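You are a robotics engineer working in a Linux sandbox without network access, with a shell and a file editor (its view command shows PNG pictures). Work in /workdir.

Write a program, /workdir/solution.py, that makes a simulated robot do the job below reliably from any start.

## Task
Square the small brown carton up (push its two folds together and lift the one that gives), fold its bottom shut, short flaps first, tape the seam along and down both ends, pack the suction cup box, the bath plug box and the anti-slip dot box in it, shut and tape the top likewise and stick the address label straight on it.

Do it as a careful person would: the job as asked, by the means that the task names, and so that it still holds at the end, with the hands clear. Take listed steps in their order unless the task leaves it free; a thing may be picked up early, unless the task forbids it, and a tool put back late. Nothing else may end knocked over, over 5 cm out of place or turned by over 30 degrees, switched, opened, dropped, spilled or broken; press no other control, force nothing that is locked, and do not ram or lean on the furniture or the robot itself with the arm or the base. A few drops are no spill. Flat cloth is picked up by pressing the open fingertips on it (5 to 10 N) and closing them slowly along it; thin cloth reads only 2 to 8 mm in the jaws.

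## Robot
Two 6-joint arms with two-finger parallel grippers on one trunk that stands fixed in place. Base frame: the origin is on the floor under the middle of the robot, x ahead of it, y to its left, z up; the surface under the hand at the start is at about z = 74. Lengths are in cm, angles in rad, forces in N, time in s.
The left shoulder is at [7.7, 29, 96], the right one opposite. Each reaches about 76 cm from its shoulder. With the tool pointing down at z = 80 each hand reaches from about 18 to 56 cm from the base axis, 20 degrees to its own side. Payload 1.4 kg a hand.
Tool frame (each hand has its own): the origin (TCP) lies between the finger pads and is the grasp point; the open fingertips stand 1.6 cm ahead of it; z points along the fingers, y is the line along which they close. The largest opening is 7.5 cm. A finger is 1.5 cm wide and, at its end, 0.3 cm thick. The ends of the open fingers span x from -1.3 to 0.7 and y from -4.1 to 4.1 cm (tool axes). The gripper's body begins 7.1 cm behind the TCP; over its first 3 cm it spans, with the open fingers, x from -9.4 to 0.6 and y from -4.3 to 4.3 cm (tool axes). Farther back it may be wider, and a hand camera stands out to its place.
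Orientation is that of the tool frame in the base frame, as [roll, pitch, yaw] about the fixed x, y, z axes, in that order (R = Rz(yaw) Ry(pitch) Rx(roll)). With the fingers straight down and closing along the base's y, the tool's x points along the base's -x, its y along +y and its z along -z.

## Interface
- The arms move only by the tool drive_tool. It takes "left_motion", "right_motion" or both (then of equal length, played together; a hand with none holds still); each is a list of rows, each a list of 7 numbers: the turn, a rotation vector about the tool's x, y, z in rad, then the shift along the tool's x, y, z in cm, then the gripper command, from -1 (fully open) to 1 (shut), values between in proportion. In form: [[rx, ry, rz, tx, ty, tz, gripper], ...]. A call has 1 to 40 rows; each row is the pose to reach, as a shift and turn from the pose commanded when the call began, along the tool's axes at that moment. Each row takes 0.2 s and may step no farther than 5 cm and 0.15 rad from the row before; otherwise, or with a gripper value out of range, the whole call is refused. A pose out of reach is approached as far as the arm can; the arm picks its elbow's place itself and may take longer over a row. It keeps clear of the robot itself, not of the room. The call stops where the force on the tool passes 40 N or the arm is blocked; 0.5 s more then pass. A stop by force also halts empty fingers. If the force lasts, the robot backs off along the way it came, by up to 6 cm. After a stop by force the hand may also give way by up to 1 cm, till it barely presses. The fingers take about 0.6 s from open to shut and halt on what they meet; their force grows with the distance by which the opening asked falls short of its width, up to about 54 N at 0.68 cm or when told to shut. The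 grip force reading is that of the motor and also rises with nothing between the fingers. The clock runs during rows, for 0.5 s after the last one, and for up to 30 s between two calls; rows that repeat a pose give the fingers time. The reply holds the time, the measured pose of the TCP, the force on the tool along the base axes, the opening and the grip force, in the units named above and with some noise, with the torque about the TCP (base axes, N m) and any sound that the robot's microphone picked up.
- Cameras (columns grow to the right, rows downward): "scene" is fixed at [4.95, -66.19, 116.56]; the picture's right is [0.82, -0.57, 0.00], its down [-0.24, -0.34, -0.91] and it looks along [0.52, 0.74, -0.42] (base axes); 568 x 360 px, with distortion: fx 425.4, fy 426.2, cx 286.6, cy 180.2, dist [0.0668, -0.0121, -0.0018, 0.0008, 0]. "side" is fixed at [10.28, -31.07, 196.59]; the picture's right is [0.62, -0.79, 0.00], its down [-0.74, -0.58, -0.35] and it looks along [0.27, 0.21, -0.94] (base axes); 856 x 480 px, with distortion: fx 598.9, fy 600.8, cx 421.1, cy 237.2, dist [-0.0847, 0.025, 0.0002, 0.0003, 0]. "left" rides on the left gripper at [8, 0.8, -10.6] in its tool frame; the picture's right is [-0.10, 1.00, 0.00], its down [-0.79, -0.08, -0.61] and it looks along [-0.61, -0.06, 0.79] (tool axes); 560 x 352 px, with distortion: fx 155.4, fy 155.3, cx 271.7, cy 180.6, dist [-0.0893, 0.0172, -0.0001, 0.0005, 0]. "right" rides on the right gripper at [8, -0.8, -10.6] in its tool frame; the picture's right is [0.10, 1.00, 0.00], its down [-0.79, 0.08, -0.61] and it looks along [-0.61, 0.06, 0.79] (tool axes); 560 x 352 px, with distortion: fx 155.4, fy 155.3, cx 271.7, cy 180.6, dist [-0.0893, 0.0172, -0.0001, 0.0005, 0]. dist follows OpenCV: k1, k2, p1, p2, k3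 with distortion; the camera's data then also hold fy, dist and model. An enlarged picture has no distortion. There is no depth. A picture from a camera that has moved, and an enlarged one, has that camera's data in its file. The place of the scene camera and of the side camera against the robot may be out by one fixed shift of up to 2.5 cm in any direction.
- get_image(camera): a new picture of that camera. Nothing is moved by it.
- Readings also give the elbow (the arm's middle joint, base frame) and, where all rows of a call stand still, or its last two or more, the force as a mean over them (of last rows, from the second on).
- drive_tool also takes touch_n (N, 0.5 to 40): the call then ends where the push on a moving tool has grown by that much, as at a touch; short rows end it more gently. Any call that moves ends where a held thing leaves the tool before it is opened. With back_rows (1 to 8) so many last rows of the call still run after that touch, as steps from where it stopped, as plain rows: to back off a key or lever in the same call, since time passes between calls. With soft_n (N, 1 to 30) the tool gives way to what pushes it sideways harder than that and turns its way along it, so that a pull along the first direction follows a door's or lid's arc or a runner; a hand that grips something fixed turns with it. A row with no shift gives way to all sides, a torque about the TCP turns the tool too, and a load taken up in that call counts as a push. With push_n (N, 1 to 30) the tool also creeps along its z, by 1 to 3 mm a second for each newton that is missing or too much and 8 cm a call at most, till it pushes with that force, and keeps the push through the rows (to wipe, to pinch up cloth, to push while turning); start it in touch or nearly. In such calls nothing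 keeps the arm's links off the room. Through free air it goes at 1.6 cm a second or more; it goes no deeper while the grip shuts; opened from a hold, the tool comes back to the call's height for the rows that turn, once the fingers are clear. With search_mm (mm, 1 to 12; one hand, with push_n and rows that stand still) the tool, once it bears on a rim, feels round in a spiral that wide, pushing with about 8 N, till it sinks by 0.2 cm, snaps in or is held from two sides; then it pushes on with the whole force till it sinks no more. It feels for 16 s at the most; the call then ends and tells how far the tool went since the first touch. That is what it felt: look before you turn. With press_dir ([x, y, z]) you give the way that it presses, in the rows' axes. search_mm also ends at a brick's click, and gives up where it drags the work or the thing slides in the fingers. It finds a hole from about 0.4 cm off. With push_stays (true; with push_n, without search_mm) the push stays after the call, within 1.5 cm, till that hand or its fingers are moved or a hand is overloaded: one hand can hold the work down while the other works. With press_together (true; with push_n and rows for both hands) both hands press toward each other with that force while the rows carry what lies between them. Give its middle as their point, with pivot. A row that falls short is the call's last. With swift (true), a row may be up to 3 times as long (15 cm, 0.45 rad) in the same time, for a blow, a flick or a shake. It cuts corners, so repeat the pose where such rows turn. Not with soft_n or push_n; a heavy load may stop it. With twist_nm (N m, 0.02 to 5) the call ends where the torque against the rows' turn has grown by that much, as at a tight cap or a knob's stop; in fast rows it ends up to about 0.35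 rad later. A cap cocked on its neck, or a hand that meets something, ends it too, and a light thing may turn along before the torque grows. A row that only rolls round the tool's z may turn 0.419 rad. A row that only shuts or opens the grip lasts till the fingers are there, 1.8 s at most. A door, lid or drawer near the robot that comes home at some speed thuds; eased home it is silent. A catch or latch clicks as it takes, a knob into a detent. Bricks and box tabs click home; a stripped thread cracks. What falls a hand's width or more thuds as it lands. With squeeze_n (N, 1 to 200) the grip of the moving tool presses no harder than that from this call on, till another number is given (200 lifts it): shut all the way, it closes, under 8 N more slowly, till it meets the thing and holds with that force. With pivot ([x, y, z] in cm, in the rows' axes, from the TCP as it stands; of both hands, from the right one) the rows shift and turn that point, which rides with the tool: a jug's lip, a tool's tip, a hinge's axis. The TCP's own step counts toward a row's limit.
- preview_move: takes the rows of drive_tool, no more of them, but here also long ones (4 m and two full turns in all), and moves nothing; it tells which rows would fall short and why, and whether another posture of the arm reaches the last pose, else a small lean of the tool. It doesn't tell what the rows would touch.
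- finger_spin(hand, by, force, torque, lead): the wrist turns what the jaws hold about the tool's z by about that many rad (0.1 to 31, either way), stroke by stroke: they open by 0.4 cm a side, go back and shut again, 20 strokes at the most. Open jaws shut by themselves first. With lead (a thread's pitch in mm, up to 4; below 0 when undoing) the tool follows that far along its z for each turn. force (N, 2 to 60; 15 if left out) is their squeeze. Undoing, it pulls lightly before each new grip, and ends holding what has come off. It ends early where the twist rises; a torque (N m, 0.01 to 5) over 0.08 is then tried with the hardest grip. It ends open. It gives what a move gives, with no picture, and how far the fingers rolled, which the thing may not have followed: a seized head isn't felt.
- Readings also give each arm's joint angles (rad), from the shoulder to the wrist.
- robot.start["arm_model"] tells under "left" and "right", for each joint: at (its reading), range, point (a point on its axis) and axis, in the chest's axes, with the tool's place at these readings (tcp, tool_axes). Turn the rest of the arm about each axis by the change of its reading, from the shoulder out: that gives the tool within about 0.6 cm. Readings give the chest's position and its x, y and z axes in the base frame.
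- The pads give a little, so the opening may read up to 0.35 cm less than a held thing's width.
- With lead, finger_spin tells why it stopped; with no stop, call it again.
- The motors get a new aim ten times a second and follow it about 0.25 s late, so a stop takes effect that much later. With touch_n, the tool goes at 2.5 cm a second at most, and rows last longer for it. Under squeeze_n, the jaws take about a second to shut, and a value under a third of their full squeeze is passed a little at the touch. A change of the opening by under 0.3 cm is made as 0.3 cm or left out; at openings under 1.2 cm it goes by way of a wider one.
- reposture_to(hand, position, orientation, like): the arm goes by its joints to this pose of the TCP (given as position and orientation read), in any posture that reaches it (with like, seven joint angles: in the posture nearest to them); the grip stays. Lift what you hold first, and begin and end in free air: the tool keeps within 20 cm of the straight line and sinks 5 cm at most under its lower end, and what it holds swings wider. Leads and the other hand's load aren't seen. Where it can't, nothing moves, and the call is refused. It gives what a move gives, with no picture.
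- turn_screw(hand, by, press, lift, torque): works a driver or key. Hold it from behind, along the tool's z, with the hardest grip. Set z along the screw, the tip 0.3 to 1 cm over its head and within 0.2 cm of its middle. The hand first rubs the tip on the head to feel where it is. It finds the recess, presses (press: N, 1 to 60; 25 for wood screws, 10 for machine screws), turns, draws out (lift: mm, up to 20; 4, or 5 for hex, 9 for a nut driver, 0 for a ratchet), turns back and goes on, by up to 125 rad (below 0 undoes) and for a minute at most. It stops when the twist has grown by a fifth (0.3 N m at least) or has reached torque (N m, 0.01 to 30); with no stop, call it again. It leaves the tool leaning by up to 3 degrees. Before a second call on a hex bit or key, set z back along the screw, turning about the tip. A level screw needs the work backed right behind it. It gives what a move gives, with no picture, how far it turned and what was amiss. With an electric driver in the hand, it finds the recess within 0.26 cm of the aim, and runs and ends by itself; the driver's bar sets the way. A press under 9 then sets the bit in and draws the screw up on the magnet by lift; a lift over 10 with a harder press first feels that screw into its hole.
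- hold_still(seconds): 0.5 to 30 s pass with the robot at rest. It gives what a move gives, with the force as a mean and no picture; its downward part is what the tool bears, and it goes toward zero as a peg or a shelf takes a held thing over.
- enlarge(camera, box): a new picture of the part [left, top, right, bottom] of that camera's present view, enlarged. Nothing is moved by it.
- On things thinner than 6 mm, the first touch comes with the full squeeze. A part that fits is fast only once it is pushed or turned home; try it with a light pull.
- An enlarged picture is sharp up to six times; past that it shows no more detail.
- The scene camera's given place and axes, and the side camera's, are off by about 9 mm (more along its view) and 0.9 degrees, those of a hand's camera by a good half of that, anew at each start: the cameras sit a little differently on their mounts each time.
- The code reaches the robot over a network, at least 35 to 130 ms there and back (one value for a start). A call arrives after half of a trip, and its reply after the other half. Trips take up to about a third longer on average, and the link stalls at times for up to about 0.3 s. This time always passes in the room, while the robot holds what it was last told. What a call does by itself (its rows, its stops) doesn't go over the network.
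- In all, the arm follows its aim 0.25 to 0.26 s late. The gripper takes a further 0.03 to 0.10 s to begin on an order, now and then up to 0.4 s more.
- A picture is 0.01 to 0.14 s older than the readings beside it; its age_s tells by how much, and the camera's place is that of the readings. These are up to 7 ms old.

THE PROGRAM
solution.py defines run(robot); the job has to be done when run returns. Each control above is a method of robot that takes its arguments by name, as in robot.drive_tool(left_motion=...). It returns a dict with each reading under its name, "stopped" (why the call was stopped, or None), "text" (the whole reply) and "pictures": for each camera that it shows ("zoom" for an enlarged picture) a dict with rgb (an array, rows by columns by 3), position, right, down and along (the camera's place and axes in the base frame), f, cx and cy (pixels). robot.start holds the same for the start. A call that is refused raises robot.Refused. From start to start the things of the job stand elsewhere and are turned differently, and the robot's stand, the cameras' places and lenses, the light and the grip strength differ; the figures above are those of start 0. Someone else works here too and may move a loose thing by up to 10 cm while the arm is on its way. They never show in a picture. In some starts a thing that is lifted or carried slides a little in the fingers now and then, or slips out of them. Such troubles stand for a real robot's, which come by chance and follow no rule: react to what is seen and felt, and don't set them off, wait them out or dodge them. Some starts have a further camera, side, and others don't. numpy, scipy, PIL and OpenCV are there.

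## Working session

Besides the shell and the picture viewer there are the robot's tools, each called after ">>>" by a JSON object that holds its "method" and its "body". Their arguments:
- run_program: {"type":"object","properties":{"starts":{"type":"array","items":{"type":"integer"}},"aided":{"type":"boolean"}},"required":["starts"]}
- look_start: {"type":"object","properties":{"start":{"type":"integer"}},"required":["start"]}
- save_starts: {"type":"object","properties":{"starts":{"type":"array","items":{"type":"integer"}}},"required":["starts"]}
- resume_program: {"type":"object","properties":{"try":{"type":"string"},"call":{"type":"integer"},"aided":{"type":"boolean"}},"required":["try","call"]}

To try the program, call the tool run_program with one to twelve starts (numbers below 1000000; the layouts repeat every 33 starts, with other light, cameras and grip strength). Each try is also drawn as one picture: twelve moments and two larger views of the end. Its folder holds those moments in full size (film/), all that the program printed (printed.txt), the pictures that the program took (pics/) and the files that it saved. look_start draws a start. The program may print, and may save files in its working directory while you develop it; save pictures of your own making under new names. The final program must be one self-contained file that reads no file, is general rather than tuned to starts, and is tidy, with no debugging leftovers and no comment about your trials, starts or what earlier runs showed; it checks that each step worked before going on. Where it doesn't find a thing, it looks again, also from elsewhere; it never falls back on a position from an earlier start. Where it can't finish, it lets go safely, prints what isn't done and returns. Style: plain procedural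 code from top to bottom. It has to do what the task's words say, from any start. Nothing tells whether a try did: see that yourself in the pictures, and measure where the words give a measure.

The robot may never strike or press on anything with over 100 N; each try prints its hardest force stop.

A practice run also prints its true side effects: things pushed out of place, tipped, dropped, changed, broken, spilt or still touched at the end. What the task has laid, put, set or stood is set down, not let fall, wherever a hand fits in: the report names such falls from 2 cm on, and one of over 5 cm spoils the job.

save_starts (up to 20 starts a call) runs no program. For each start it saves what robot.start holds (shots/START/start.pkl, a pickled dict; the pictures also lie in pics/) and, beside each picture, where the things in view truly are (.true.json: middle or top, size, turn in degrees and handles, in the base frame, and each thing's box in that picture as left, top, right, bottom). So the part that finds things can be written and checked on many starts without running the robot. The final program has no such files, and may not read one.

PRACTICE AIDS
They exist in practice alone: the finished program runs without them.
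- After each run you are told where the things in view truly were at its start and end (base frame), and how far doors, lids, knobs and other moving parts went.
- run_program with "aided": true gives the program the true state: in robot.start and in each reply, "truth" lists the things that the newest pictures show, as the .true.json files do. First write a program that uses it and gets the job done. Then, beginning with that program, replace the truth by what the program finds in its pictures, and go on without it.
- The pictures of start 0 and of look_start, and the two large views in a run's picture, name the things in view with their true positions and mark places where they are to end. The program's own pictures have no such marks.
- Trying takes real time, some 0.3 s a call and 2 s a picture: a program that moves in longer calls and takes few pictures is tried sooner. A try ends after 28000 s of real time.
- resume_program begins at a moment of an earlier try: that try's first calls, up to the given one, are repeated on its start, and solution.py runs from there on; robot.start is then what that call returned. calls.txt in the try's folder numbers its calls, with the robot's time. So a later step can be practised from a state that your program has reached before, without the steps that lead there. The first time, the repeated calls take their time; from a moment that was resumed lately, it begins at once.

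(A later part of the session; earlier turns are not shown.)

>>> {"method": "run_program", "body": {"starts": [209,212,217,219,220,222,223,224,225,226,228,229], "aided": true}}

```text
start 209: the program ran to its end; ended at 1326 s after 738 calls; force stops 0; side effects: none; picture: runs/073_start209/film.png
truly, at the start (base frame, cm): suction cup box middle [46.7, 2.6, 75.8], turned -143.0 degrees; small brown carton inside top [36.2, -15.4, 81.8], turned -151.0 degrees; bath plug box middle [57.1, -7.0, 75.5], turned -61.0 degrees; anti-slip dot box middle [60.4, 8.6, 75.3], turned 169.0 degrees; address label middle [64.3, -14.4, 81.5], turned -137.0 degrees; door middle [34.7, 64.3, 99.9], turned to 0.0 degrees (shut 0.0, open 100.0); small brown carton back bottom flap middle [20.9, -18.8, 75.1], turned to 0.0 degrees (shut 90.0, open 0.0); small brown carton back wall middle [25.2, -26.5, 75.1], turned to 178.0 degrees (shut 90.0, open 0.0); small brown carton front bottom flap middle [34.1, -11.6, 74.2], turned to 0.0 degrees (shut 90.0, open 0.0); door lever middle [55.4, 44.2, 102.1], turned to -0.0 degrees (shut 0.0, open 40.0); small brown carton left bottom flap middle [37.3, -10.2, 74.8], turned to 0.0 degrees (shut 90.0, open 0.0); small brown carton right bottom flap middle [18.0, -20.8, 74.4], turned to -0.0 degrees (shut 90.0, open 0.0); small brown carton left wall middle [41.4, -17.7, 74.8], turned to 2.0 degrees (shut 90.0, open 0.0); small brown carton back top flap middle [29.5, -34.3, 75.1], turned to 0.0 degrees (shut 90.0, open 0.0); small brown carton front top flap middle [42.6, -27.1, 74.2], turned to 0.0 degrees (shut 90.0, open 0.0); small brown carton left top flap middle [45.5, -25.1, 74.8], turned to 0.0 degrees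 (shut 90.0, open 0.0)
truly, at the end (base frame, cm): small brown carton middle [46.8, -5.4, 79.2], turned -38.0 degrees; address label middle [40.2, -13.9, 84.5], turned -128.0 degrees; small brown carton back top flap middle [39.9, -14.7, 84.3], turned to 90.3 degrees (shut 90.0, open 0.0); small brown carton back wall middle [37.6, -17.7, 79.2], turned to 91.3 degrees (shut 90.0, open 0.0); door lever middle [55.4, 44.2, 102.1], turned to -0.0 degrees (shut 0.0, open 40.0); small brown carton right top flap middle [47.9, -16.2, 83.9], turned to 90.0 degrees (shut 90.0, open 0.0); leaflet middle [50.9, -46.9, 87.3], turned -136.0 degrees; small brown carton left top flap middle [36.4, -6.9, 83.9], turned to 90.0 degrees (shut 90.0, open 0.0); small brown carton front top flap middle [44.4, -8.4, 84.3], turned to 90.2 degrees (shut 90.0, open 0.0); door middle [34.7, 64.3, 99.9], turned to 0.0 degrees (shut 0.0, open 100.0); small brown carton right wall middle [51.0, -18.5, 79.2], turned to 88.7 degrees (shut 90.0, open 0.0); small brown carton left wall middle [33.4, -4.7, 79.2], turned to 88.7 degrees (shut 90.0, open 0.0); blue tape gun middle [15.6, -59.3, 76.9], turned -47.0 degrees
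truly, parts that move: door turns from 0 (shut) to 100 (open) degrees: 0 at the start, 0 to 0 on the way, 0 at the end; small brown carton back bottom flap turns from 90 (shut) to 0 (open) degrees: 0 at the start, -7.5 to 90.6 on the way, 90.1 at the end; small brown carton back wall turns from 90 (shut) to 0 (open) degrees: 178 at the start, 45 to 178 on the way, 91.3 at the end; small brown carton front bottom flap turns from 90 (shut) to 0 (open) degrees: 0 at the start, -5.5 to 90.6 on the way, 90.1 at the end; door lever turns from 0 (shut) to 40 (open) degrees: -0 at the start, -0 to -0 on the way, -0 at the end; small brown carton left bottom flap turns from 90 (shut) to 0 (open) degrees: 0 at the start, 0 to 166.3 on the way, 89.8 at the end; small brown carton right bottom flap turns from 90 (shut) to 0 (open) degrees: -0 at the start, -0 to 166.8 on the way, 89.9 at the end; small brown carton left wall turns from 90 (shut) to 0 (open) degrees: 2 at the start, 2 to 135 on the way, 88.7 at the end
Could not square the carton up: the suction cup box was moved.
Could not tape the bottom: the tape does not hold the seam.
Could not tape the top: the tape does not hold the seam.

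start 212: the program ran to its end; ended at 625 s after 312 calls; force stops 0; side effects: none; picture: runs/073_start212/film.png
truly, at the start (base frame, cm): small brown carton middle [40.3, -16.7, 74.2], turned -86.0 degrees; suction cup box middle [42.6, 2.9, 75.8], turned -48.0 degrees; small brown carton inside top [35.8, -17.1, 81.8], turned -86.0 degrees; bath plug box middle [57.1, 3.9, 75.5], turned 120.0 degrees; anti-slip dot box middle [56.2, 16.9, 75.3], turned 134.0 degrees; address label middle [66.2, 3.2, 81.5], turned -96.0 degrees; small brown carton back bottom flap middle [32.5, -32.3, 75.1], turned to 0.0 degrees (shut 90.0, open 0.0); small brown carton front bottom flap middle [31.4, -17.4, 74.2], turned to 0.0 degrees (shut 90.0, open 0.0); small brown carton left bottom flap middle [31.5, -13.9, 74.8], turned to 0.0 degrees (shut 90.0, open 0.0); small brown carton back wall middle [41.4, -31.7, 75.1], turned to 178.0 degrees (shut 90.0, open 0.0); small brown carton right bottom flap middle [33.2, -35.8, 74.4], turned to -0.0 degrees (shut 90.0, open 0.0); small brown carton left wall middle [40.0, -13.2, 74.8], turned to 2.0 degrees (shut 90.0, open 0.0); small brown carton right wall middle [41.7, -35.2, 74.4], turned to 2.0 degrees (shut 90.0, open 0.0); small brown carton back top flap middle [50.2, -31.0, 75.1], turned to 0.0 degrees (shut 90.0, open 0.0); small brown carton front top flap middle [49.1, -16.1, 74.2], turned to 0.0 degrees (shut 90.0, open 0.0); small brown carton left top flap middle [48.5, -12.6, 74.8], turned to 0.0 degrees (shut 90.0, open 0.0)
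truly, at the end (base frame, cm): small brown carton middle [35.4, -15.1, 86.6], turned -40.0 degrees; suction cup box middle [40.8, 16.8, 75.8], turned 0.0 degrees; small brown carton inside top [40.4, -9.3, 91.1], turned -40.0 degrees; bath plug box middle [59.8, 4.7, 75.5], turned 122.0 degrees; anti-slip dot box middle [56.2, 16.9, 75.3], turned 134.0 degrees; address label middle [66.3, 3.2, 81.5], turned -96.0 degrees; door lever middle [19.7, 46.3, 102.1], turned to -0.0 degrees (shut 0.0, open 40.0); small brown carton front bottom flap middle [37.9, -12.2, 91.7], turned to 90.5 degrees (shut 90.0, open 0.0); small brown carton right bottom flap middle [46.4, -14.2, 90.7], turned to 98.8 degrees (shut 90.0, open 0.0); small brown carton right wall middle [49.2, -16.7, 86.6], turned to 87.4 degrees (shut 90.0, open 0.0); small brown carton front top flap middle [35.5, -15.1, 77.8], turned to 1.2 degrees (shut 90.0, open 0.0); small brown carton left bottom flap middle [34.9, -4.8, 90.7], turned to 99.9 degrees (shut 90.0, open 0.0); small brown carton back bottom flap middle [43.4, -6.8, 91.7], turned to 90.5 degrees (shut 90.0, open 0.0); small brown carton left wall middle [32.1, -2.2, 86.6], turned to 87.4 degrees (shut 90.0, open 0.0); small brown carton right top flap middle [49.2, -16.7, 78.2], turned to -0.0 degrees (shut 90.0, open 0.0); small brown carton back wall middle [45.9, -3.9, 86.6], turned to 92.6 degrees (shut 90.0, open 0.0)
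truly, parts that move: small brown carton back bottom flap turns from 90 (shut) to 0 (open) degrees: 0 at the start, -15.2 to 90.6 on the way, 90.5 at the end; small brown carton front bottom flap turns from 90 (shut) to 0 (open) degrees: 0 at the start, -5.7 to 90.6 on the way, 90.5 at the end; small brown carton left bottom flap turns from 90 (shut) to 0 (open) degrees: 0 at the start, 0 to 166 on the way, 99.9 at the end; small brown carton back wall turns from 90 (shut) to 0 (open) degrees: 178 at the start, 45 to 178 on the way, 92.6 at the end; small brown carton right bottom flap turns from 90 (shut) to 0 (open) degrees: -0 at the start, -0 to 162.8 on the way, 98.8 at the end; small brown carton left wall turns from 90 (shut) to 0 (open) degrees: 2 at the start, 2 to 135 on the way, 87.4 at the end; small brown carton right wall turns from 90 (shut) to 0 (open) degrees: 2 at the start, 2 to 135 on the way, 87.4 at the end; small brown carton back top flap turns from 90 (shut) to 0 (open) degrees: 0 at the start, -1.9 to 4.8 on the way, 0.7 at the end
Could not turn the carton over: the fingers missed the bath plug box.
Could not turn the carton over: the fingers missed the bath plug box.
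Could not turn the carton over: the fingers missed the bath plug box.
Could not turn the carton over: the fingers missed the bath plug box.

start 217: the program ran to its end; ended at 1447 s after 721 calls; force stops 49, the hardest at 53 N; side effects: none; picture: runs/073_start217/film.png
truly, at the start (base frame, cm): small brown carton middle [41.1, -9.3, 74.2], turned -95.0 degrees; suction cup box middle [40.4, 15.8, 75.8], turned -171.0 degrees; small brown carton inside top [36.7, -8.9, 81.8], turned -95.0 degrees; bath plug box middle [39.3, 35.1, 75.5], turned 18.0 degrees; anti-slip dot box middle [28.8, 27.5, 75.3], turned -85.0 degrees; address label middle [55.8, 11.0, 81.5], turned -95.0 degrees; small brown carton left bottom flap middle [33.0, -5.0, 74.8], turned to 0.0 degrees (shut 90.0, open 0.0); small brown carton front bottom flap middle [32.3, -8.5, 74.2], turned to 0.0 degrees (shut 90.0, open 0.0); small brown carton left wall middle [41.4, -5.8, 74.8], turned to 2.0 degrees (shut 90.0, open 0.0); small brown carton back bottom flap middle [31.0, -23.4, 75.1], turned to 0.0 degrees (shut 90.0, open 0.0); small brown carton right bottom flap middle [31.0, -27.0, 74.4], turned to -0.0 degrees (shut 90.0, open 0.0); small brown carton back wall middle [39.8, -24.2, 75.1], turned to 178.0 degrees (shut 90.0, open 0.0); label feeder middle [59.1, 10.7, 77.7], turned -95.0 degrees; small brown carton left top flap middle [49.9, -6.5, 74.8], turned to 0.0 degrees (shut 90.0, open 0.0); small brown carton right wall middle [39.5, -27.7, 74.4], turned to 2.0 degrees (shut 90.0, open 0.0); small brown carton front top flap middle [50.0, -10.1, 74.2], turned to 0.0 degrees (shut 90.0, open 0.0)
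truly, at the end (base frame, cm): small brown carton middle [44.6, -8.8, 79.2], turned -53.0 degrees; suction cup box middle [31.4, -10.8, 76.5], turned 125.0 degrees; small brown carton inside top [38.4, -13.5, 74.8], turned -53.0 degrees; anti-slip dot box middle [41.3, -13.3, 77.7], turned 125.0 degrees; address label middle [55.8, 11.0, 81.5], turned -95.0 degrees; small brown carton back top flap middle [32.1, -17.6, 88.1], turned to 2.4 degrees (shut 90.0, open 0.0); small brown carton right top flap middle [42.8, -19.1, 83.9], turned to 90.2 degrees (shut 90.0, open 0.0); small brown carton back wall middle [32.0, -17.7, 79.2], turned to 88.2 degrees (shut 90.0, open 0.0); small brown carton right wall middle [45.0, -22.2, 79.2], turned to 91.8 degrees (shut 90.0, open 0.0); door lever middle [9.3, 52.5, 102.1], turned to -0.0 degrees (shut 0.0, open 40.0); small brown carton left top flap middle [33.6, -7.3, 85.1], turned to 71.6 degrees (shut 90.0, open 0.0); small brown carton front top flap middle [44.0, -9.2, 88.1], turned to 10.6 degrees (shut 90.0, open 0.0); blue tape gun middle [35.5, -53.1, 76.9], turned 20.0 degrees; small brown carton back bottom flap middle [35.1, -15.4, 74.2], turned to 90.0 degrees (shut 90.0, open 0.0); small brown carton right bottom flap middle [42.8, -19.1, 74.5], turned to 89.7 degrees (shut 90.0, open 0.0); small brown carton left wall middle [31.5, -4.4, 79.2], turned to 91.8 degrees (shut 90.0, open 0.0)
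truly, parts that move: small brown carton left bottom flap turns from 90 (shut) to 0 (open) degrees: 0 at the start, 0 to 163.5 on the way, 89.7 at the end; small brown carton front bottom flap turns from 90 (shut) to 0 (open) degrees: 0 at the start, -1.5 to 90.5 on the way, 90 at the end; small brown carton left wall turns from 90 (shut) to 0 (open) degrees: 2 at the start, 2 to 135 on the way, 91.8 at the end; small brown carton back bottom flap turns from 90 (shut) to 0 (open) degrees: 0 at the start, -17.9 to 90.5 on the way, 90 at the end; small brown carton right bottom flap turns from 90 (shut) to 0 (open) degrees: -0 at the start, -0 to 165.1 on the way, 89.7 at the end; small brown carton back wall turns from 90 (shut) to 0 (open) degrees: 178 at the start, 45 to 178 on the way, 88.2 at the end; small brown carton left top flap turns from 90 (shut) to 0 (open) degrees: 0 at the start, 0 to 117.7 on the way, 71.6 at the end; small brown carton right wall turns from 90 (shut) to 0 (open) degrees: 2 at the start, 2 to 135 on the way, 91.8 at the end
Could not fold the long top flaps: the long flaps do not stay half shut.
Could not fold the long top flaps: the long flaps do not stay half shut.
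Could not fold the long top flaps: the carton does not stand within reach.
Could not fold the long top flaps: the carton is not to be seen.

start 219: the program ran to its end; ended at 728 s after 350 calls; force stops 0; side effects: none; picture: runs/073_start219/film.png
truly, at the start (base frame, cm): suction cup box middle [31.8, 18.1, 75.8], turned -38.0 degrees; small brown carton inside top [34.8, -3.5, 81.8], turned -81.0 degrees; bath plug box middle [33.1, 31.6, 75.5], turned -141.0 degrees; anti-slip dot box middle [45.2, 36.3, 75.3], turned 53.0 degrees; address label middle [58.8, 20.6, 81.5], turned -90.0 degrees; small brown carton left bottom flap middle [30.3, -0.7, 74.8], turned to 0.0 degrees (shut 90.0, open 0.0); small brown carton front bottom flap middle [30.5, -4.3, 74.2], turned to 0.0 degrees (shut 90.0, open 0.0); small brown carton back bottom flap middle [32.9, -19.1, 75.1], turned to 0.0 degrees (shut 90.0, open 0.0); small brown carton left wall middle [38.7, 0.7, 74.8], turned to 2.0 degrees (shut 90.0, open 0.0); small brown carton right bottom flap middle [33.9, -22.5, 74.4], turned to -0.0 degrees (shut 90.0, open 0.0); small brown carton back wall middle [41.7, -17.6, 75.1], turned to 178.0 degrees (shut 90.0, open 0.0); small brown carton right wall middle [42.3, -21.1, 74.4], turned to 2.0 degrees (shut 90.0, open 0.0); small brown carton left top flap middle [47.0, 2.0, 74.8], turned to 0.0 degrees (shut 90.0, open 0.0); small brown carton front top flap middle [48.0, -1.4, 74.2], turned to 0.0 degrees (shut 90.0, open 0.0); small brown carton back top flap middle [50.5, -16.1, 75.1], turned to 0.0 degrees (shut 90.0, open 0.0); small brown carton right top flap middle [50.7, -19.7, 74.4], turned to -0.0 degrees (shut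 90.0, open 0.0)
truly, at the end (base frame, cm): small brown carton middle [46.5, -3.6, 79.2], turned -37.0 degrees; suction cup box middle [28.2, 40.4, 75.8], turned 1.0 degrees; small brown carton inside top [41.8, -9.7, 74.8], turned -37.0 degrees; bath plug box middle [49.7, 5.3, 75.5], turned 151.0 degrees; anti-slip dot box middle [45.2, 36.3, 75.3], turned 53.0 degrees; address label middle [58.8, 20.6, 81.5], turned -90.0 degrees; small brown carton back top flap middle [37.8, -16.2, 88.1], turned to 1.2 degrees (shut 90.0, open 0.0); small brown carton back wall middle [37.7, -16.2, 79.2], turned to 92.6 degrees (shut 90.0, open 0.0); small brown carton right top flap middle [51.0, -16.7, 87.7], turned to 0.0 degrees (shut 90.0, open 0.0); door lever middle [6.2, 52.7, 102.1], turned to -0.0 degrees (shut 0.0, open 40.0); small brown carton left top flap middle [33.2, -3.2, 87.7], turned to -0.0 degrees (shut 90.0, open 0.0); small brown carton right wall middle [51.0, -16.7, 79.2], turned to 87.4 degrees (shut 90.0, open 0.0); small brown carton back bottom flap middle [40.0, -13.2, 74.2], turned to 90.5 degrees (shut 90.0, open 0.0); blue tape gun middle [50.4, -48.1, 76.9], turned 32.0 degrees; small brown carton right bottom flap middle [47.9, -14.5, 75.0], turned to 96.5 degrees (shut 90.0, open 0.0); small brown carton front top flap middle [46.5, -3.6, 88.1], turned to -0.5 degrees (shut 90.0, open 0.0)
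truly, parts that move: small brown carton left bottom flap turns from 90 (shut) to 0 (open) degrees: 0 at the start, 0 to 165.1 on the way, 95.7 at the end; small brown carton front bottom flap turns from 90 (shut) to 0 (open) degrees: 0 at the start, -8.6 to 90.7 on the way, 90.4 at the end; small brown carton back bottom flap turns from 90 (shut) to 0 (open) degrees: 0 at the start, -25.3 to 90.7 on the way, 90.5 at the end; small brown carton left wall turns from 90 (shut) to 0 (open) degrees: 2 at the start, 2 to 135 on the way, 87.4 at the end; small brown carton right bottom flap turns from 90 (shut) to 0 (open) degrees: -0 at the start, -0 to 166.9 on the way, 96.5 at the end; small brown carton back wall turns from 90 (shut) to 0 (open) degrees: 178 at the start, 45 to 178 on the way, 92.6 at the end; small brown carton right wall turns from 90 (shut) to 0 (open) degrees: 2 at the start, 2 to 135 on the way, 87.4 at the end; small brown carton left top flap turns from 90 (shut) to 0 (open) degrees: 0 at the start, -0.1 to 0 on the way, -0 at the end
Could not tape the bottom: the tape does not hold the seam.
Could not pack the bath plug box: the bath plug box is not to be seen.
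Could not pack the bath plug box: the bath plug box is not to be seen.
Could not pack the bath plug box: the bath plug box is not to be seen.
Could not pack the bath plug box: the bath plug box is not to be seen.

start 220: the program ran to its end; ended at 1007 s after 596 calls; force stops 0; side effects: none; picture: runs/073_start220/film.png
truly, at the start (base frame, cm): suction cup box middle [36.9, 15.5, 75.8], turned -104.0 degrees; small brown carton inside top [45.1, -8.6, 81.8], turned -94.0 degrees; bath plug box middle [53.9, 7.6, 75.5], turned -136.0 degrees; anti-slip dot box middle [52.3, 26.5, 75.3], turned 114.0 degrees; address label middle [63.7, 11.8, 81.5], turned -94.0 degrees; small brown carton front bottom flap middle [40.7, -8.3, 74.2], turned to 0.0 degrees (shut 90.0, open 0.0); small brown carton left bottom flap middle [41.3, -4.8, 74.8], turned to 0.0 degrees (shut 90.0, open 0.0); small brown carton back bottom flap middle [39.7, -23.3, 75.1], turned to 0.0 degrees (shut 90.0, open 0.0); small brown carton right bottom flap middle [39.9, -26.8, 74.4], turned to -0.0 degrees (shut 90.0, open 0.0); small brown carton left wall middle [49.8, -5.4, 74.8], turned to 2.0 degrees (shut 90.0, open 0.0); small brown carton back wall middle [48.6, -23.8, 75.1], turned to 178.0 degrees (shut 90.0, open 0.0); small brown carton right wall middle [48.4, -27.4, 74.4], turned to 2.0 degrees (shut 90.0, open 0.0); small brown carton left top flap middle [58.2, -5.9, 74.8], turned to 0.0 degrees (shut 90.0, open 0.0); small brown carton front top flap middle [58.4, -9.4, 74.2], turned to 0.0 degrees (shut 90.0, open 0.0); small brown carton back top flap middle [57.5, -24.4, 75.1], turned to 0.0 degrees (shut 90.0, open 0.0); small brown carton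 right top flap middle [56.8, -27.9, 74.4], turned to -0.0 degrees (shut 90.0, open 0.0)
truly, at the end (base frame, cm): small brown carton middle [45.8, -3.5, 79.2], turned -34.0 degrees; address label middle [43.4, -7.2, 84.5], turned -125.0 degrees; door lever middle [16.2, 52.1, 102.1], turned to -0.0 degrees (shut 0.0, open 40.0); small brown carton back top flap middle [39.6, -13.2, 84.3], turned to 90.2 degrees (shut 90.0, open 0.0); small brown carton back wall middle [37.5, -16.4, 79.2], turned to 91.4 degrees (shut 90.0, open 0.0); small brown carton right top flap middle [47.7, -14.1, 83.9], turned to 90.0 degrees (shut 90.0, open 0.0); small brown carton left top flap middle [35.5, -5.7, 83.9], turned to 90.0 degrees (shut 90.0, open 0.0); small brown carton front top flap middle [43.6, -6.6, 84.3], turned to 90.3 degrees (shut 90.0, open 0.0); small brown carton right wall middle [50.9, -16.2, 79.2], turned to 88.6 degrees (shut 90.0, open 0.0); blue tape gun middle [46.0, -51.1, 76.9], turned 7.0 degrees; small brown carton left wall middle [32.3, -3.7, 79.2], turned to 88.6 degrees (shut 90.0, open 0.0)
truly, parts that move: small brown carton front bottom flap turns from 90 (shut) to 0 (open) degrees: 0 at the start, -2.2 to 90.6 on the way, 90.1 at the end; small brown carton left bottom flap turns from 90 (shut) to 0 (open) degrees: 0 at the start, 0 to 164.8 on the way, 89.8 at the end; small brown carton back bottom flap turns from 90 (shut) to 0 (open) degrees: 0 at the start, -6.6 to 90.6 on the way, 90 at the end; small brown carton right bottom flap turns from 90 (shut) to 0 (open) degrees: -0 at the start, -0 to 162.1 on the way, 89.8 at the end; small brown carton left wall turns from 90 (shut) to 0 (open) degrees: 2 at the start, 2 to 135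 on the way, 88.6 at the end; small brown carton back wall turns from 90 (shut) to 0 (open) degrees: 178 at the start, 45 to 178 on the way, 91.4 at the end; small brown carton right wall turns from 90 (shut) to 0 (open) degrees: 2 at the start, 2 to 135 on the way, 88.6 at the end; small brown carton left top flap turns from 90 (shut) to 0 (open) degrees: 0 at the start, 0 to 149.4 on the way, 90 at the end
Could not pack the anti-slip dot box: the anti-slip dot box slipped from the fingers.

start 222: the program ran to its end; ended at 1094 s after 596 calls; force stops 0; side effects: none; picture: runs/073_start222/film.png
truly, at the start (base frame, cm): small brown carton middle [41.4, -10.7, 74.2], turned -86.0 degrees; suction cup box middle [44.0, 16.3, 75.8], turned -19.0 degrees; small brown carton inside top [37.0, -11.1, 81.8], turned -86.0 degrees; bath plug box middle [57.1, 8.6, 75.5], turned 91.0 degrees; anti-slip dot box middle [53.5, 28.8, 75.3], turned 0.0 degrees; address label middle [67.7, 9.5, 81.5], turned -104.0 degrees; small brown carton left bottom flap middle [32.7, -7.9, 74.8], turned to 0.0 degrees (shut 90.0, open 0.0); small brown carton front bottom flap middle [32.6, -11.4, 74.2], turned to 0.0 degrees (shut 90.0, open 0.0); small brown carton left wall middle [41.2, -7.2, 74.8], turned to 2.0 degrees (shut 90.0, open 0.0); small brown carton back bottom flap middle [33.7, -26.3, 75.1], turned to 0.0 degrees (shut 90.0, open 0.0); small brown carton back wall middle [42.6, -25.7, 75.1], turned to 178.0 degrees (shut 90.0, open 0.0); small brown carton right bottom flap middle [34.4, -29.8, 74.4], turned to -0.0 degrees (shut 90.0, open 0.0); small brown carton left top flap middle [49.6, -6.6, 74.8], turned to 0.0 degrees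 (shut 90.0, open 0.0); small brown carton front top flap middle [50.3, -10.1, 74.2], turned to 0.0 degrees (shut 90.0, open 0.0); small brown carton right wall middle [42.8, -29.2, 74.4], turned to 2.0 degrees (shut 90.0, open 0.0); small brown carton back top flap middle [51.4, -25.0, 75.1], turned to 0.0 degrees (shut 90.0, open 0.0)
truly, at the end (base frame, cm): small brown carton middle [46.8, -3.4, 79.2], turned -38.0 degrees; suction cup box middle [39.9, -14.0, 76.5], turned 142.0 degrees; small brown carton inside top [42.1, -9.4, 74.8], turned -38.0 degrees; bath plug box middle [50.0, -10.6, 76.2], turned 148.0 degrees; anti-slip dot box middle [41.1, -4.6, 76.0], turned 143.0 degrees; address label middle [40.5, -11.8, 84.5], turned -127.0 degrees; door lever middle [20.0, 54.5, 102.1], turned to -0.0 degrees (shut 0.0, open 40.0); small brown carton back top flap middle [40.2, -12.8, 84.3], turned to 90.3 degrees (shut 90.0, open 0.0); small brown carton back wall middle [37.8, -15.9, 79.2], turned to 92.2 degrees (shut 90.0, open 0.0); small brown carton right top flap middle [48.1, -14.2, 83.9], turned to 90.0 degrees (shut 90.0, open 0.0); blue tape gun middle [42.1, -50.3, 76.9], turned -3.0 degrees; small brown carton left top flap middle [36.5, -5.0, 83.9], turned to 90.0 degrees (shut 90.0, open 0.0); small brown carton right wall middle [51.2, -16.4, 79.2], turned to 87.8 degrees (shut 90.0, open 0.0); small brown carton back bottom flap middle [40.2, -12.8, 74.2], turned to 90.0 degrees (shut 90.0, open 0.0); small brown carton front top flap middle [44.4, -6.4, 84.3], turned to 90.2 degrees (shut 90.0, open 0.0); small brown carton left wall middle [33.4, -2.8, 79.2], turned to 87.8 degrees (shut 90.0, open 0.0)
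truly, parts that move: small brown carton left bottom flap turns from 90 (shut) to 0 (open) degrees: 0 at the start, 0 to 164.3 on the way, 89.7 at the end; small brown carton front bottom flap turns from 90 (shut) to 0 (open) degrees: 0 at the start, -3.3 to 90.6 on the way, 90 at the end; small brown carton left wall turns from 90 (shut) to 0 (open) degrees: 2 at the start, 2 to 135 on the way, 87.8 at the end; small brown carton back bottom flap turns from 90 (shut) to 0 (open) degrees: 0 at the start, -17.5 to 90.6 on the way, 90 at the end; small brown carton back wall turns from 90 (shut) to 0 (open) degrees: 178 at the start, 45 to 178 on the way, 92.2 at the end; small brown carton right bottom flap turns from 90 (shut) to 0 (open) degrees: -0 at the start, -0 to 165.3 on the way, 89.9 at the end; small brown carton left top flap turns from 90 (shut) to 0 (open) degrees: 0 at the start, 0 to 149.4 on the way, 90 at the end; small brown carton front top flap turns from 90 (shut) to 0 (open) degrees: 0 at the start, -7.9 to 90.3 on the way, 90.2 at the end
Could not pack the anti-slip dot box: the anti-slip dot box was moved.

start 223: the program ran to its end; ended at 972 s after 557 calls; force stops 1, the hardest at 40 N; side effects: none; picture: runs/073_start223/film.png
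truly, at the start (base frame, cm): suction cup box middle [29.5, 15.2, 75.8], turned -75.0 degrees; small brown carton inside top [36.5, -4.2, 81.8], turned -99.0 degrees; bath plug box middle [54.9, 28.7, 75.5], turned 80.0 degrees; anti-slip dot box middle [34.0, 28.6, 75.3], turned -142.0 degrees; address label middle [58.9, 16.1, 81.5], turned -96.0 degrees; small brown carton front bottom flap middle [32.2, -3.5, 74.2], turned to 0.0 degrees (shut 90.0, open 0.0); small brown carton back bottom flap middle [29.7, -18.3, 75.1], turned to 0.0 degrees (shut 90.0, open 0.0); small brown carton left bottom flap middle [33.1, -0.1, 74.8], turned to 0.0 degrees (shut 90.0, open 0.0); small brown carton back wall middle [38.5, -19.7, 75.1], turned to 178.0 degrees (shut 90.0, open 0.0); small brown carton left wall middle [41.5, -1.4, 74.8], turned to 2.0 degrees (shut 90.0, open 0.0); small brown carton right bottom flap middle [29.5, -21.8, 74.4], turned to -0.0 degrees (shut 90.0, open 0.0); small brown carton right wall middle [37.9, -23.2, 74.4], turned to 2.0 degrees (shut 90.0, open 0.0); small brown carton front top flap middle [49.7, -6.4, 74.2], turned to 0.0 degrees (shut 90.0, open 0.0); small brown carton back top flap middle [47.3, -21.1, 75.1], turned to 0.0 degrees (shut 90.0, open 0.0); small brown carton left top flap middle [49.9, -2.8, 74.8], turned to 0.0 degrees (shut 90.0, open 0.0); small brown carton right top flap middle [46.3, -24.5, 74.4], turned to -0.0 degrees (shut 90.0, open 0.0)
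truly, at the end (base frame, cm): small brown carton middle [46.0, -4.5, 79.2], turned -50.0 degrees; address label middle [37.8, -11.3, 84.5], turned -140.0 degrees; small brown carton back top flap middle [37.4, -12.2, 84.3], turned to 90.3 degrees (shut 90.0, open 0.0); small brown carton back wall middle [34.4, -14.6, 79.2], turned to 91.6 degrees (shut 90.0, open 0.0); small brown carton right top flap middle [44.9, -15.3, 83.9], turned to 90.0 degrees (shut 90.0, open 0.0); small brown carton right wall middle [47.4, -18.2, 79.2], turned to 88.4 degrees (shut 90.0, open 0.0); door lever middle [4.8, 51.0, 102.1], turned to -0.0 degrees (shut 0.0, open 40.0); small brown carton front top flap middle [43.1, -7.0, 84.3], turned to 90.2 degrees (shut 90.0, open 0.0); small brown carton left top flap middle [35.6, -3.8, 83.9], turned to 90.0 degrees (shut 90.0, open 0.0); blue tape gun middle [51.3, -49.6, 76.9], turned 2.0 degrees; small brown carton left wall middle [33.1, -1.0, 79.2], turned to 88.4 degrees (shut 90.0, open 0.0); spare tape roll middle [59.3, 41.6, 76.4], turned -178.0 degrees; leaflet middle [64.5, -17.8, 87.3], turned -91.0 degrees; label feeder middle [62.2, 15.8, 77.7], turned -96.0 degrees; spare tape roll middle [67.6, 30.8, 76.4], turned -178.0 degrees
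truly, parts that move: small brown carton front bottom flap turns from 90 (shut) to 0 (open) degrees: 0 at the start, -7.2 to 90.7 on the way, 90.1 at the end; small brown carton back bottom flap turns from 90 (shut) to 0 (open) degrees: 0 at the start, -16.1 to 90.7 on the way, 90 at the end; small brown carton left bottom flap turns from 90 (shut) to 0 (open) degrees: 0 at the start, 0 to 163.6 on the way, 89.8 at the end; small brown carton back wall turns from 90 (shut) to 0 (open) degrees: 178 at the start, 45 to 178 on the way, 91.6 at the end; small brown carton left wall turns from 90 (shut) to 0 (open) degrees: 2 at the start, 2 to 135 on the way, 88.4 at the end; small brown carton right bottom flap turns from 90 (shut) to 0 (open) degrees: -0 at the start, -0 to 164.8 on the way, 89.8 at the end; small brown carton right wall turns from 90 (shut) to 0 (open) degrees: 2 at the start, 2 to 135 on the way, 88.4 at the end; small brown carton front top flap turns from 90 (shut) to 0 (open) degrees: 0 at the start, -8.3 to 90.3 on the way, 90.2 at the end

start 224: the program ran to its end; ended at 1031 s after 592 calls; force stops 1, the hardest at 48 N; side effects: none; picture: runs/073_start224/film.png
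truly, at the start (base frame, cm): small brown carton middle [38.5, -15.1, 74.2], turned -96.0 degrees; suction cup box middle [36.8, 4.7, 75.8], turned 44.0 degrees; small brown carton inside top [34.1, -14.6, 81.8], turned -96.0 degrees; bath plug box middle [48.9, -0.2, 75.5], turned 3.0 degrees; anti-slip dot box middle [40.3, 21.4, 75.3], turned -129.0 degrees; address label middle [50.3, 17.5, 81.5], turned -94.0 degrees; small brown carton front bottom flap middle [29.7, -14.2, 74.2], turned to 0.0 degrees (shut 90.0, open 0.0); small brown carton left bottom flap middle [30.4, -10.7, 74.8], turned to 0.0 degrees (shut 90.0, open 0.0); small brown carton back bottom flap middle [28.0, -29.1, 75.1], turned to 0.0 degrees (shut 90.0, open 0.0); small brown carton left wall middle [38.9, -11.6, 74.8], turned to 2.0 degrees (shut 90.0, open 0.0); label feeder middle [53.6, 17.3, 77.7], turned -94.0 degrees; small brown carton back wall middle [36.9, -30.0, 75.1], turned to 178.0 degrees (shut 90.0, open 0.0); small brown carton left top flap middle [47.3, -12.5, 74.8], turned to 0.0 degrees (shut 90.0, open 0.0); small brown carton front top flap middle [47.3, -16.1, 74.2], turned to 0.0 degrees (shut 90.0, open 0.0); small brown carton back top flap middle [45.7, -31.0, 75.1], turned to 0.0 degrees (shut 90.0, open 0.0); leaflet middle [65.3, -23.2, 87.3], turned -95.0 degrees
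truly, at the end (base frame, cm): small brown carton middle [45.8, -6.0, 79.2], turned -52.0 degrees; address label middle [37.4, -12.5, 84.5], turned -142.0 degrees; small brown carton back top flap middle [37.1, -13.6, 84.3], turned to 90.3 degrees (shut 90.0, open 0.0); small brown carton right top flap middle [44.4, -16.9, 83.9], turned to 90.0 degrees (shut 90.0, open 0.0); small brown carton back wall middle [34.1, -16.0, 79.2], turned to 92.6 degrees (shut 90.0, open 0.0); small brown carton right wall middle [46.8, -19.8, 79.2], turned to 87.4 degrees (shut 90.0, open 0.0); small brown carton front top flap middle [42.8, -8.4, 84.3], turned to 90.2 degrees (shut 90.0, open 0.0); blue tape gun middle [37.0, -53.1, 76.9], turned -7.0 degrees; small brown carton left top flap middle [35.5, -5.1, 83.9], turned to 90.0 degrees (shut 90.0, open 0.0); label feeder middle [53.6, 17.3, 77.7], turned -94.0 degrees; small brown carton left wall middle [33.0, -2.2, 79.2], turned to 87.4 degrees (shut 90.0, open 0.0); leaflet middle [65.3, -23.2, 87.3], turned -95.0 degrees; spare tape roll middle [65.3, 35.0, 76.4], turned 174.0 degrees
truly, parts that move: small brown carton front bottom flap turns from 90 (shut) to 0 (open) degrees: 0 at the start, -4.9 to 90.6 on the way, 90.1 at the end; small brown carton left bottom flap turns from 90 (shut) to 0 (open) degrees: 0 at the start, 0 to 163.5 on the way, 89.8 at the end; small brown carton back bottom flap turns from 90 (shut) to 0 (open) degrees: 0 at the start, -15.4 to 90.6 on the way, 90 at the end; small brown carton left wall turns from 90 (shut) to 0 (open) degrees: 2 at the start, 2 to 135 on the way, 87.4 at the end; small brown carton back wall turns from 90 (shut) to 0 (open) degrees: 178 at the start, 45 to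 178 on the way, 92.6 at the end; small brown carton left top flap turns from 90 (shut) to 0 (open) degrees: 0 at the start, 0 to 149.3 on the way, 90 at the end; small brown carton front top flap turns from 90 (shut) to 0 (open) degrees: 0 at the start, -7.3 to 90.3 on the way, 90.2 at the end; small brown carton back top flap turns from 90 (shut) to 0 (open) degrees: 0 at the start, -0.2 to 90.3 on the way, 90.3 at the end

start 225: the program ran to its end; ended at 992 s after 556 calls; force stops 0; side effects: none; picture: runs/073_start225/film.png
truly, at the start (base frame, cm): small brown carton middle [37.7, -6.7, 74.2], turned -75.0 degrees; suction cup box middle [31.9, 16.7, 75.8], turned 71.0 degrees; small brown carton inside top [33.4, -7.9, 81.8], turned -75.0 degrees; bath plug box middle [32.3, 31.9, 75.5], turned 20.0 degrees; anti-slip dot box middle [44.9, 26.1, 75.3], turned -98.0 degrees; address label middle [56.5, 19.2, 81.5], turned -105.0 degrees; small brown carton left bottom flap middle [28.6, -5.5, 74.8], turned to 0.0 degrees (shut 90.0, open 0.0); small brown carton front bottom flap middle [29.2, -9.0, 74.2], turned to 0.0 degrees (shut 90.0, open 0.0); small brown carton left wall middle [36.8, -3.3, 74.8], turned to 2.0 degrees (shut 90.0, open 0.0); small brown carton back bottom flap middle [33.0, -23.5, 75.1], turned to 0.0 degrees (shut 90.0, open 0.0); small brown carton left top flap middle [45.0, -1.1, 74.8], turned to 0.0 degrees (shut 90.0, open 0.0); small brown carton back wall middle [41.6, -21.2, 75.1], turned to 178.0 degrees (shut 90.0, open 0.0); small brown carton front top flap middle [46.3, -4.4, 74.2], turned to 0.0 degrees (shut 90.0, open 0.0); small brown carton right bottom flap middle [34.3, -26.8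, 74.4], turned to -0.0 degrees (shut 90.0, open 0.0); small brown carton right wall middle [42.5, -24.6, 74.4], turned to 2.0 degrees (shut 90.0, open 0.0); label feeder middle [59.7, 18.3, 77.7], turned -105.0 degrees
truly, at the end (base frame, cm): small brown carton middle [46.2, -3.6, 79.2], turned -34.0 degrees; suction cup box middle [39.7, -14.3, 76.5], turned 146.0 degrees; small brown carton inside top [41.9, -9.9, 74.8], turned -34.0 degrees; bath plug box middle [49.9, -10.6, 76.2], turned -30.0 degrees; anti-slip dot box middle [40.5, -5.0, 76.0], turned -36.0 degrees; address label middle [40.5, -12.6, 84.5], turned -124.0 degrees; small brown carton back top flap middle [40.0, -13.3, 84.3], turned to 90.3 degrees (shut 90.0, open 0.0); small brown carton back wall middle [37.8, -16.5, 79.2], turned to 91.4 degrees (shut 90.0, open 0.0); small brown carton right top flap middle [48.1, -14.2, 83.9], turned to 90.0 degrees (shut 90.0, open 0.0); blue tape gun middle [46.2, -45.7, 76.9], turned 13.0 degrees; small brown carton left top flap middle [36.0, -5.8, 83.9], turned to 90.0 degrees (shut 90.0, open 0.0); door lever middle [5.7, 54.3, 102.1], turned to -0.0 degrees (shut 0.0, open 40.0); small brown carton back bottom flap middle [40.0, -13.3, 74.2], turned to 90.0 degrees (shut 90.0, open 0.0); small brown carton front top flap middle [44.1, -6.7, 84.3], turned to 90.2 degrees (shut 90.0, open 0.0); small brown carton right wall middle [51.3, -16.3, 79.2], turned to 88.6 degrees (shut 90.0, open 0.0); small brown carton left wall middle [32.8, -3.7, 79.2], turned to 88.6 degrees (shut 90.0, open 0.0)
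truly, parts that move: small brown carton left bottom flap turns from 90 (shut) to 0 (open) degrees: 0 at the start, 0 to 165.3 on the way, 89.7 at the end; small brown carton front bottom flap turns from 90 (shut) to 0 (open) degrees: 0 at the start, -6.5 to 90.5 on the way, 90 at the end; small brown carton left wall turns from 90 (shut) to 0 (open) degrees: 2 at the start, 2 to 135 on the way, 88.6 at the end; small brown carton back bottom flap turns from 90 (shut) to 0 (open) degrees: 0 at the start, -26.2 to 90.5 on the way, 90 at the end; small brown carton left top flap turns from 90 (shut) to 0 (open) degrees: 0 at the start, 0 to 149.3 on the way, 90 at the end; small brown carton back wall turns from 90 (shut) to 0 (open) degrees: 178 at the start, 45 to 178 on the way, 91.4 at the end; small brown carton front top flap turns from 90 (shut) to 0 (open) degrees: 0 at the start, -21.9 to 90.3 on the way, 90.2 at the end; small brown carton right bottom flap turns from 90 (shut) to 0 (open) degrees: -0 at the start, -0 to 165.4 on the way, 89.9 at the end
Could not square the carton up: the carton does not stay square.

start 226: the program ran to its end; ended at 893 s after 438 calls; force stops 1, the hardest at 40 N; side effects: none; picture: runs/073_start226/film.png
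truly, at the start (base frame, cm): small brown carton middle [46.3, -15.0, 74.2], turned -76.0 degrees; suction cup box middle [38.7, 3.8, 75.8], turned -83.0 degrees; small brown carton inside top [42.0, -16.1, 81.8], turned -76.0 degrees; bath plug box middle [49.5, 8.9, 75.5], turned 81.0 degrees; anti-slip dot box middle [47.4, 25.7, 75.3], turned -51.0 degrees; address label middle [60.2, 8.3, 81.5], turned -57.0 degrees; small brown carton left bottom flap middle [37.2, -13.7, 74.8], turned to 0.0 degrees (shut 90.0, open 0.0); small brown carton front bottom flap middle [37.7, -17.2, 74.2], turned to 0.0 degrees (shut 90.0, open 0.0); small brown carton left wall middle [45.4, -11.6, 74.8], turned to 2.0 degrees (shut 90.0, open 0.0); small brown carton back bottom flap middle [41.3, -31.8, 75.1], turned to 0.0 degrees (shut 90.0, open 0.0); small brown carton left top flap middle [53.7, -9.6, 74.8], turned to 0.0 degrees (shut 90.0, open 0.0); small brown carton right bottom flap middle [42.6, -35.1, 74.4], turned to -0.0 degrees (shut 90.0, open 0.0); small brown carton back wall middle [49.9, -29.6, 75.1], turned to 178.0 degrees (shut 90.0, open 0.0); small brown carton front top flap middle [54.9, -12.9, 74.2], turned to 0.0 degrees (shut 90.0, open 0.0); door lever middle [17.7, 46.9, 102.1], turned to -0.0 degrees (shut 0.0, open 40.0); label feeder middle [62.9, 10.1, 77.7], turned -57.0 degrees
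truly, at the end (base frame, cm): small brown carton middle [46.1, -3.3, 79.2], turned -33.0 degrees; suction cup box middle [37.4, 20.0, 75.8], turned 0.0 degrees; small brown carton inside top [41.9, -9.8, 74.8], turned -33.0 degrees; bath plug box middle [43.6, 8.2, 75.5], turned 151.0 degrees; anti-slip dot box middle [47.4, 25.7, 75.3], turned -51.0 degrees; address label middle [60.2, 8.3, 81.5], turned -57.0 degrees; small brown carton back top flap middle [38.4, -16.5, 88.1], turned to 1.1 degrees (shut 90.0, open 0.0); door lever middle [17.7, 46.9, 102.1], turned to -0.0 degrees (shut 0.0, open 40.0); small brown carton back wall middle [38.3, -16.6, 79.2], turned to 92.5 degrees (shut 90.0, open 0.0); small brown carton right top flap middle [51.6, -16.0, 87.7], turned to -0.0 degrees (shut 90.0, open 0.0); small brown carton left top flap middle [32.8, -4.0, 87.7], turned to 1.2 degrees (shut 90.0, open 0.0); small brown carton back bottom flap middle [40.4, -13.4, 74.2], turned to 90.5 degrees (shut 90.0, open 0.0); small brown carton right wall middle [51.6, -16.0, 79.2], turned to 87.5 degrees (shut 90.0, open 0.0); small brown carton left wall middle [32.8, -4.0, 79.2], turned to 87.5 degrees (shut 90.0, open 0.0); small brown carton front top flap middle [46.0, -3.4, 88.1], turned to 0.9 degrees (shut 90.0, open 0.0); small brown carton right bottom flap middle [48.4, -14.1, 75.0], turned to 96.1 degrees (shut 90.0, open 0.0)
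truly, parts that move: small brown carton left bottom flap turns from 90 (shut) to 0 (open) degrees: 0 at the start, 0 to 164.5 on the way, 96.4 at the end; small brown carton front bottom flap turns from 90 (shut) to 0 (open) degrees: 0 at the start, -3.4 to 90.7 on the way, 90.5 at the end; small brown carton left wall turns from 90 (shut) to 0 (open) degrees: 2 at the start, 2 to 135 on the way, 87.5 at the end; small brown carton back bottom flap turns from 90 (shut) to 0 (open) degrees: 0 at the start, -8.1 to 90.7 on the way, 90.5 at the end; small brown carton left top flap turns from 90 (shut) to 0 (open) degrees: 0 at the start, 0 to 10.2 on the way, 1.2 at the end; small brown carton right bottom flap turns from 90 (shut) to 0 (open) degrees: -0 at the start, -0.1 to 164.6 on the way, 96.1 at the end; small brown carton back wall turns from 90 (shut) to 0 (open) degrees: 178 at the start, 45 to 178 on the way, 92.5 at the end; small brown carton front top flap turns from 90 (shut) to 0 (open) degrees: 0 at the start, -8.4 to 2.6 on the way, 0.9 at the end
Could not tape the bottom: the tape does not hold the seam.
Could not pack the bath plug box: the bath plug box is not to be seen.
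Could not pack the bath plug box: the bath plug box is not to be seen.
Could not pack the bath plug box: the bath plug box is not to be seen.
Could not pack the bath plug box: the bath plug box is not to be seen.

start 228: the program ran to its end; ended at 1049 s after 620 calls; force stops 0; side effects: none; picture: runs/073_start228/film.png
truly, at the start (base frame, cm): suction cup box middle [35.6, 8.1, 75.8], turned -62.0 degrees; small brown carton inside top [45.5, -9.9, 81.8], turned -96.0 degrees; bath plug box middle [50.1, 12.6, 75.5], turned 33.0 degrees; anti-slip dot box middle [43.4, 26.3, 75.3], turned 134.0 degrees; address label middle [68.2, 12.9, 81.5], turned -55.0 degrees; small brown carton front bottom flap middle [41.1, -9.5, 74.2], turned to 0.0 degrees (shut 90.0, open 0.0); small brown carton left bottom flap middle [41.8, -6.0, 74.8], turned to 0.0 degrees (shut 90.0, open 0.0); small brown carton back bottom flap middle [39.6, -24.4, 75.1], turned to 0.0 degrees (shut 90.0, open 0.0); small brown carton right bottom flap middle [39.7, -27.9, 74.4], turned to -0.0 degrees (shut 90.0, open 0.0); small brown carton left wall middle [50.3, -6.9, 74.8], turned to 2.0 degrees (shut 90.0, open 0.0); small brown carton back wall middle [48.5, -25.3, 75.1], turned to 178.0 degrees (shut 90.0, open 0.0); small brown carton right wall middle [48.1, -28.8, 74.4], turned to 2.0 degrees (shut 90.0, open 0.0); small brown carton left top flap middle [58.7, -7.7, 74.8], turned to 0.0 degrees (shut 90.0, open 0.0); small brown carton front top flap middle [58.8, -11.2, 74.2], turned to 0.0 degrees (shut 90.0, open 0.0); small brown carton back top flap middle [57.3, -26.2, 75.1], turned to 0.0 degrees (shut 90.0, open 0.0); small brown carton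 right top flap middle [56.6, -29.6, 74.4], turned to -0.0 degrees (shut 90.0, open 0.0)
truly, at the end (base frame, cm): small brown carton middle [47.8, -5.6, 79.2], turned -45.0 degrees; address label middle [40.3, -13.1, 84.5], turned -135.0 degrees; small brown carton back top flap middle [39.8, -14.0, 84.3], turned to 90.3 degrees (shut 90.0, open 0.0); small brown carton back wall middle [37.1, -16.7, 79.2], turned to 91.6 degrees (shut 90.0, open 0.0); small brown carton right top flap middle [47.6, -16.5, 83.9], turned to 90.0 degrees (shut 90.0, open 0.0); small brown carton right wall middle [50.3, -19.1, 79.2], turned to 88.4 degrees (shut 90.0, open 0.0); small brown carton left top flap middle [37.3, -5.8, 83.9], turned to 90.0 degrees (shut 90.0, open 0.0); small brown carton front top flap middle [45.1, -8.3, 84.3], turned to 90.2 degrees (shut 90.0, open 0.0); small brown carton back bottom flap middle [39.8, -14.0, 74.2], turned to 90.0 degrees (shut 90.0, open 0.0); small brown carton left wall middle [34.6, -3.2, 79.2], turned to 88.4 degrees (shut 90.0, open 0.0); blue tape gun middle [56.2, -49.2, 76.9], turned -4.0 degrees; spare tape roll middle [65.9, 40.7, 76.4], turned -176.0 degrees
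truly, parts that move: small brown carton front bottom flap turns from 90 (shut) to 0 (open) degrees: 0 at the start, -2.1 to 90.5 on the way, 90.1 at the end; small brown carton left bottom flap turns from 90 (shut) to 0 (open) degrees: 0 at the start, 0 to 164.3 on the way, 89.8 at the end; small brown carton back bottom flap turns from 90 (shut) to 0 (open) degrees: 0 at the start, -6.9 to 90.5 on the way, 90 at the end; small brown carton right bottom flap turns from 90 (shut) to 0 (open) degrees: -0 at the start, -0 to 165.6 on the way, 89.8 at the end; small brown carton left wall turns from 90 (shut) to 0 (open) degrees: 2 at the start, 2 to 135 on the way, 88.4 at the end; small brown carton back wall turns from 90 (shut) to 0 (open) degrees: 178 at the start, 45 to 178 on the way, 91.6 at the end; small brown carton right wall turns from 90 (shut) to 0 (open) degrees: 2 at the start, 2 to 135 on the way, 88.4 at the end; small brown carton left top flap turns from 90 (shut) to 0 (open) degrees: 0 at the start, 0 to 149.5 on the way, 90 at the end
Could not pack the suction cup box: the suction cup box was moved.

start 229: the program ran to its end; ended at 1003 s after 586 calls; force stops 0; side effects: none; picture: runs/073_start229/film.png
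truly, at the start (base frame, cm): suction cup box middle [37.6, 27.2, 75.8], turned 68.0 degrees; small brown carton inside top [38.6, -7.8, 81.8], turned -95.0 degrees; bath plug box middle [58.7, 11.9, 75.5], turned 73.0 degrees; anti-slip dot box middle [46.9, 22.9, 75.3], turned -89.0 degrees; address label middle [70.6, 5.2, 81.5], turned -79.0 degrees; small brown carton front bottom flap middle [34.1, -7.4, 74.2], turned to 0.0 degrees (shut 90.0, open 0.0); small brown carton left bottom flap middle [34.8, -4.0, 74.8], turned to 0.0 degrees (shut 90.0, open 0.0); small brown carton back bottom flap middle [32.9, -22.4, 75.1], turned to 0.0 degrees (shut 90.0, open 0.0); small brown carton right bottom flap middle [33.0, -25.9, 74.4], turned to -0.0 degrees (shut 90.0, open 0.0); small brown carton left wall middle [43.3, -4.7, 74.8], turned to 2.0 degrees (shut 90.0, open 0.0); door lever middle [16.5, 46.3, 102.1], turned to -0.0 degrees (shut 0.0, open 40.0); small brown carton back wall middle [41.8, -23.1, 75.1], turned to 178.0 degrees (shut 90.0, open 0.0); small brown carton right wall middle [41.5, -26.6, 74.4], turned to 2.0 degrees (shut 90.0, open 0.0); small brown carton left top flap middle [51.8, -5.4, 74.8], turned to 0.0 degrees (shut 90.0, open 0.0); small brown carton front top flap middle [51.9, -8.9, 74.2], turned to 0.0 degrees (shut 90.0, open 0.0); small brown carton back top flap middle [50.6, -23.9, 75.1], turned to 0.0 degrees (shut 90.0, open 0.0)
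truly, at the end (base frame, cm): small brown carton middle [46.5, -3.5, 79.2], turned -37.0 degrees; address label middle [40.4, -11.8, 84.5], turned -126.0 degrees; door lever middle [16.5, 46.3, 102.1], turned to -0.0 degrees (shut 0.0, open 40.0); small brown carton back top flap middle [39.8, -12.9, 84.3], turned to 90.3 degrees (shut 90.0, open 0.0); small brown carton back wall middle [37.5, -15.9, 79.2], turned to 91.3 degrees (shut 90.0, open 0.0); small brown carton right top flap middle [47.8, -14.2, 83.9], turned to 90.0 degrees (shut 90.0, open 0.0); small brown carton left top flap middle [36.1, -5.2, 83.9], turned to 90.0 degrees (shut 90.0, open 0.0); small brown carton right wall middle [50.9, -16.5, 79.2], turned to 88.7 degrees (shut 90.0, open 0.0); small brown carton front top flap middle [44.2, -6.5, 84.3], turned to 90.2 degrees (shut 90.0, open 0.0); small brown carton left wall middle [33.0, -3.0, 79.2], turned to 88.7 degrees (shut 90.0, open 0.0); leaflet middle [71.0, -26.9, 87.3], turned -97.0 degrees; blue tape gun middle [57.8, -57.9, 76.9], turned -3.0 degrees
truly, parts that move: small brown carton front bottom flap turns from 90 (shut) to 0 (open) degrees: 0 at the start, -9 to 90.6 on the way, 90.1 at the end; small brown carton left bottom flap turns from 90 (shut) to 0 (open) degrees: 0 at the start, 0 to 166.1 on the way, 89.8 at the end; small brown carton back bottom flap turns from 90 (shut) to 0 (open) degrees: 0 at the start, -8.4 to 90.6 on the way, 90.1 at the end; small brown carton right bottom flap turns from 90 (shut) to 0 (open) degrees: -0 at the start, -0 to 164.9 on the way, 89.8 at the end; small brown carton left wall turns from 90 (shut) to 0 (open) degrees: 2 at the start, 2 to 135 on the way, 88.7 at the end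; door lever turns from 0 (shut) to 40 (open) degrees: -0 at the start, -0 to -0 on the way, -0 at the end; small brown carton back wall turns from 90 (shut) to 0 (open) degrees: 178 at the start, 45 to 178 on the way, 91.3 at the end; small brown carton right wall turns from 90 (shut) to 0 (open) degrees: 2 at the start, 2 to 135 on the way, 88.7 at the end
Could not turn the carton over: the bath plug box slipped from the fingers.
```

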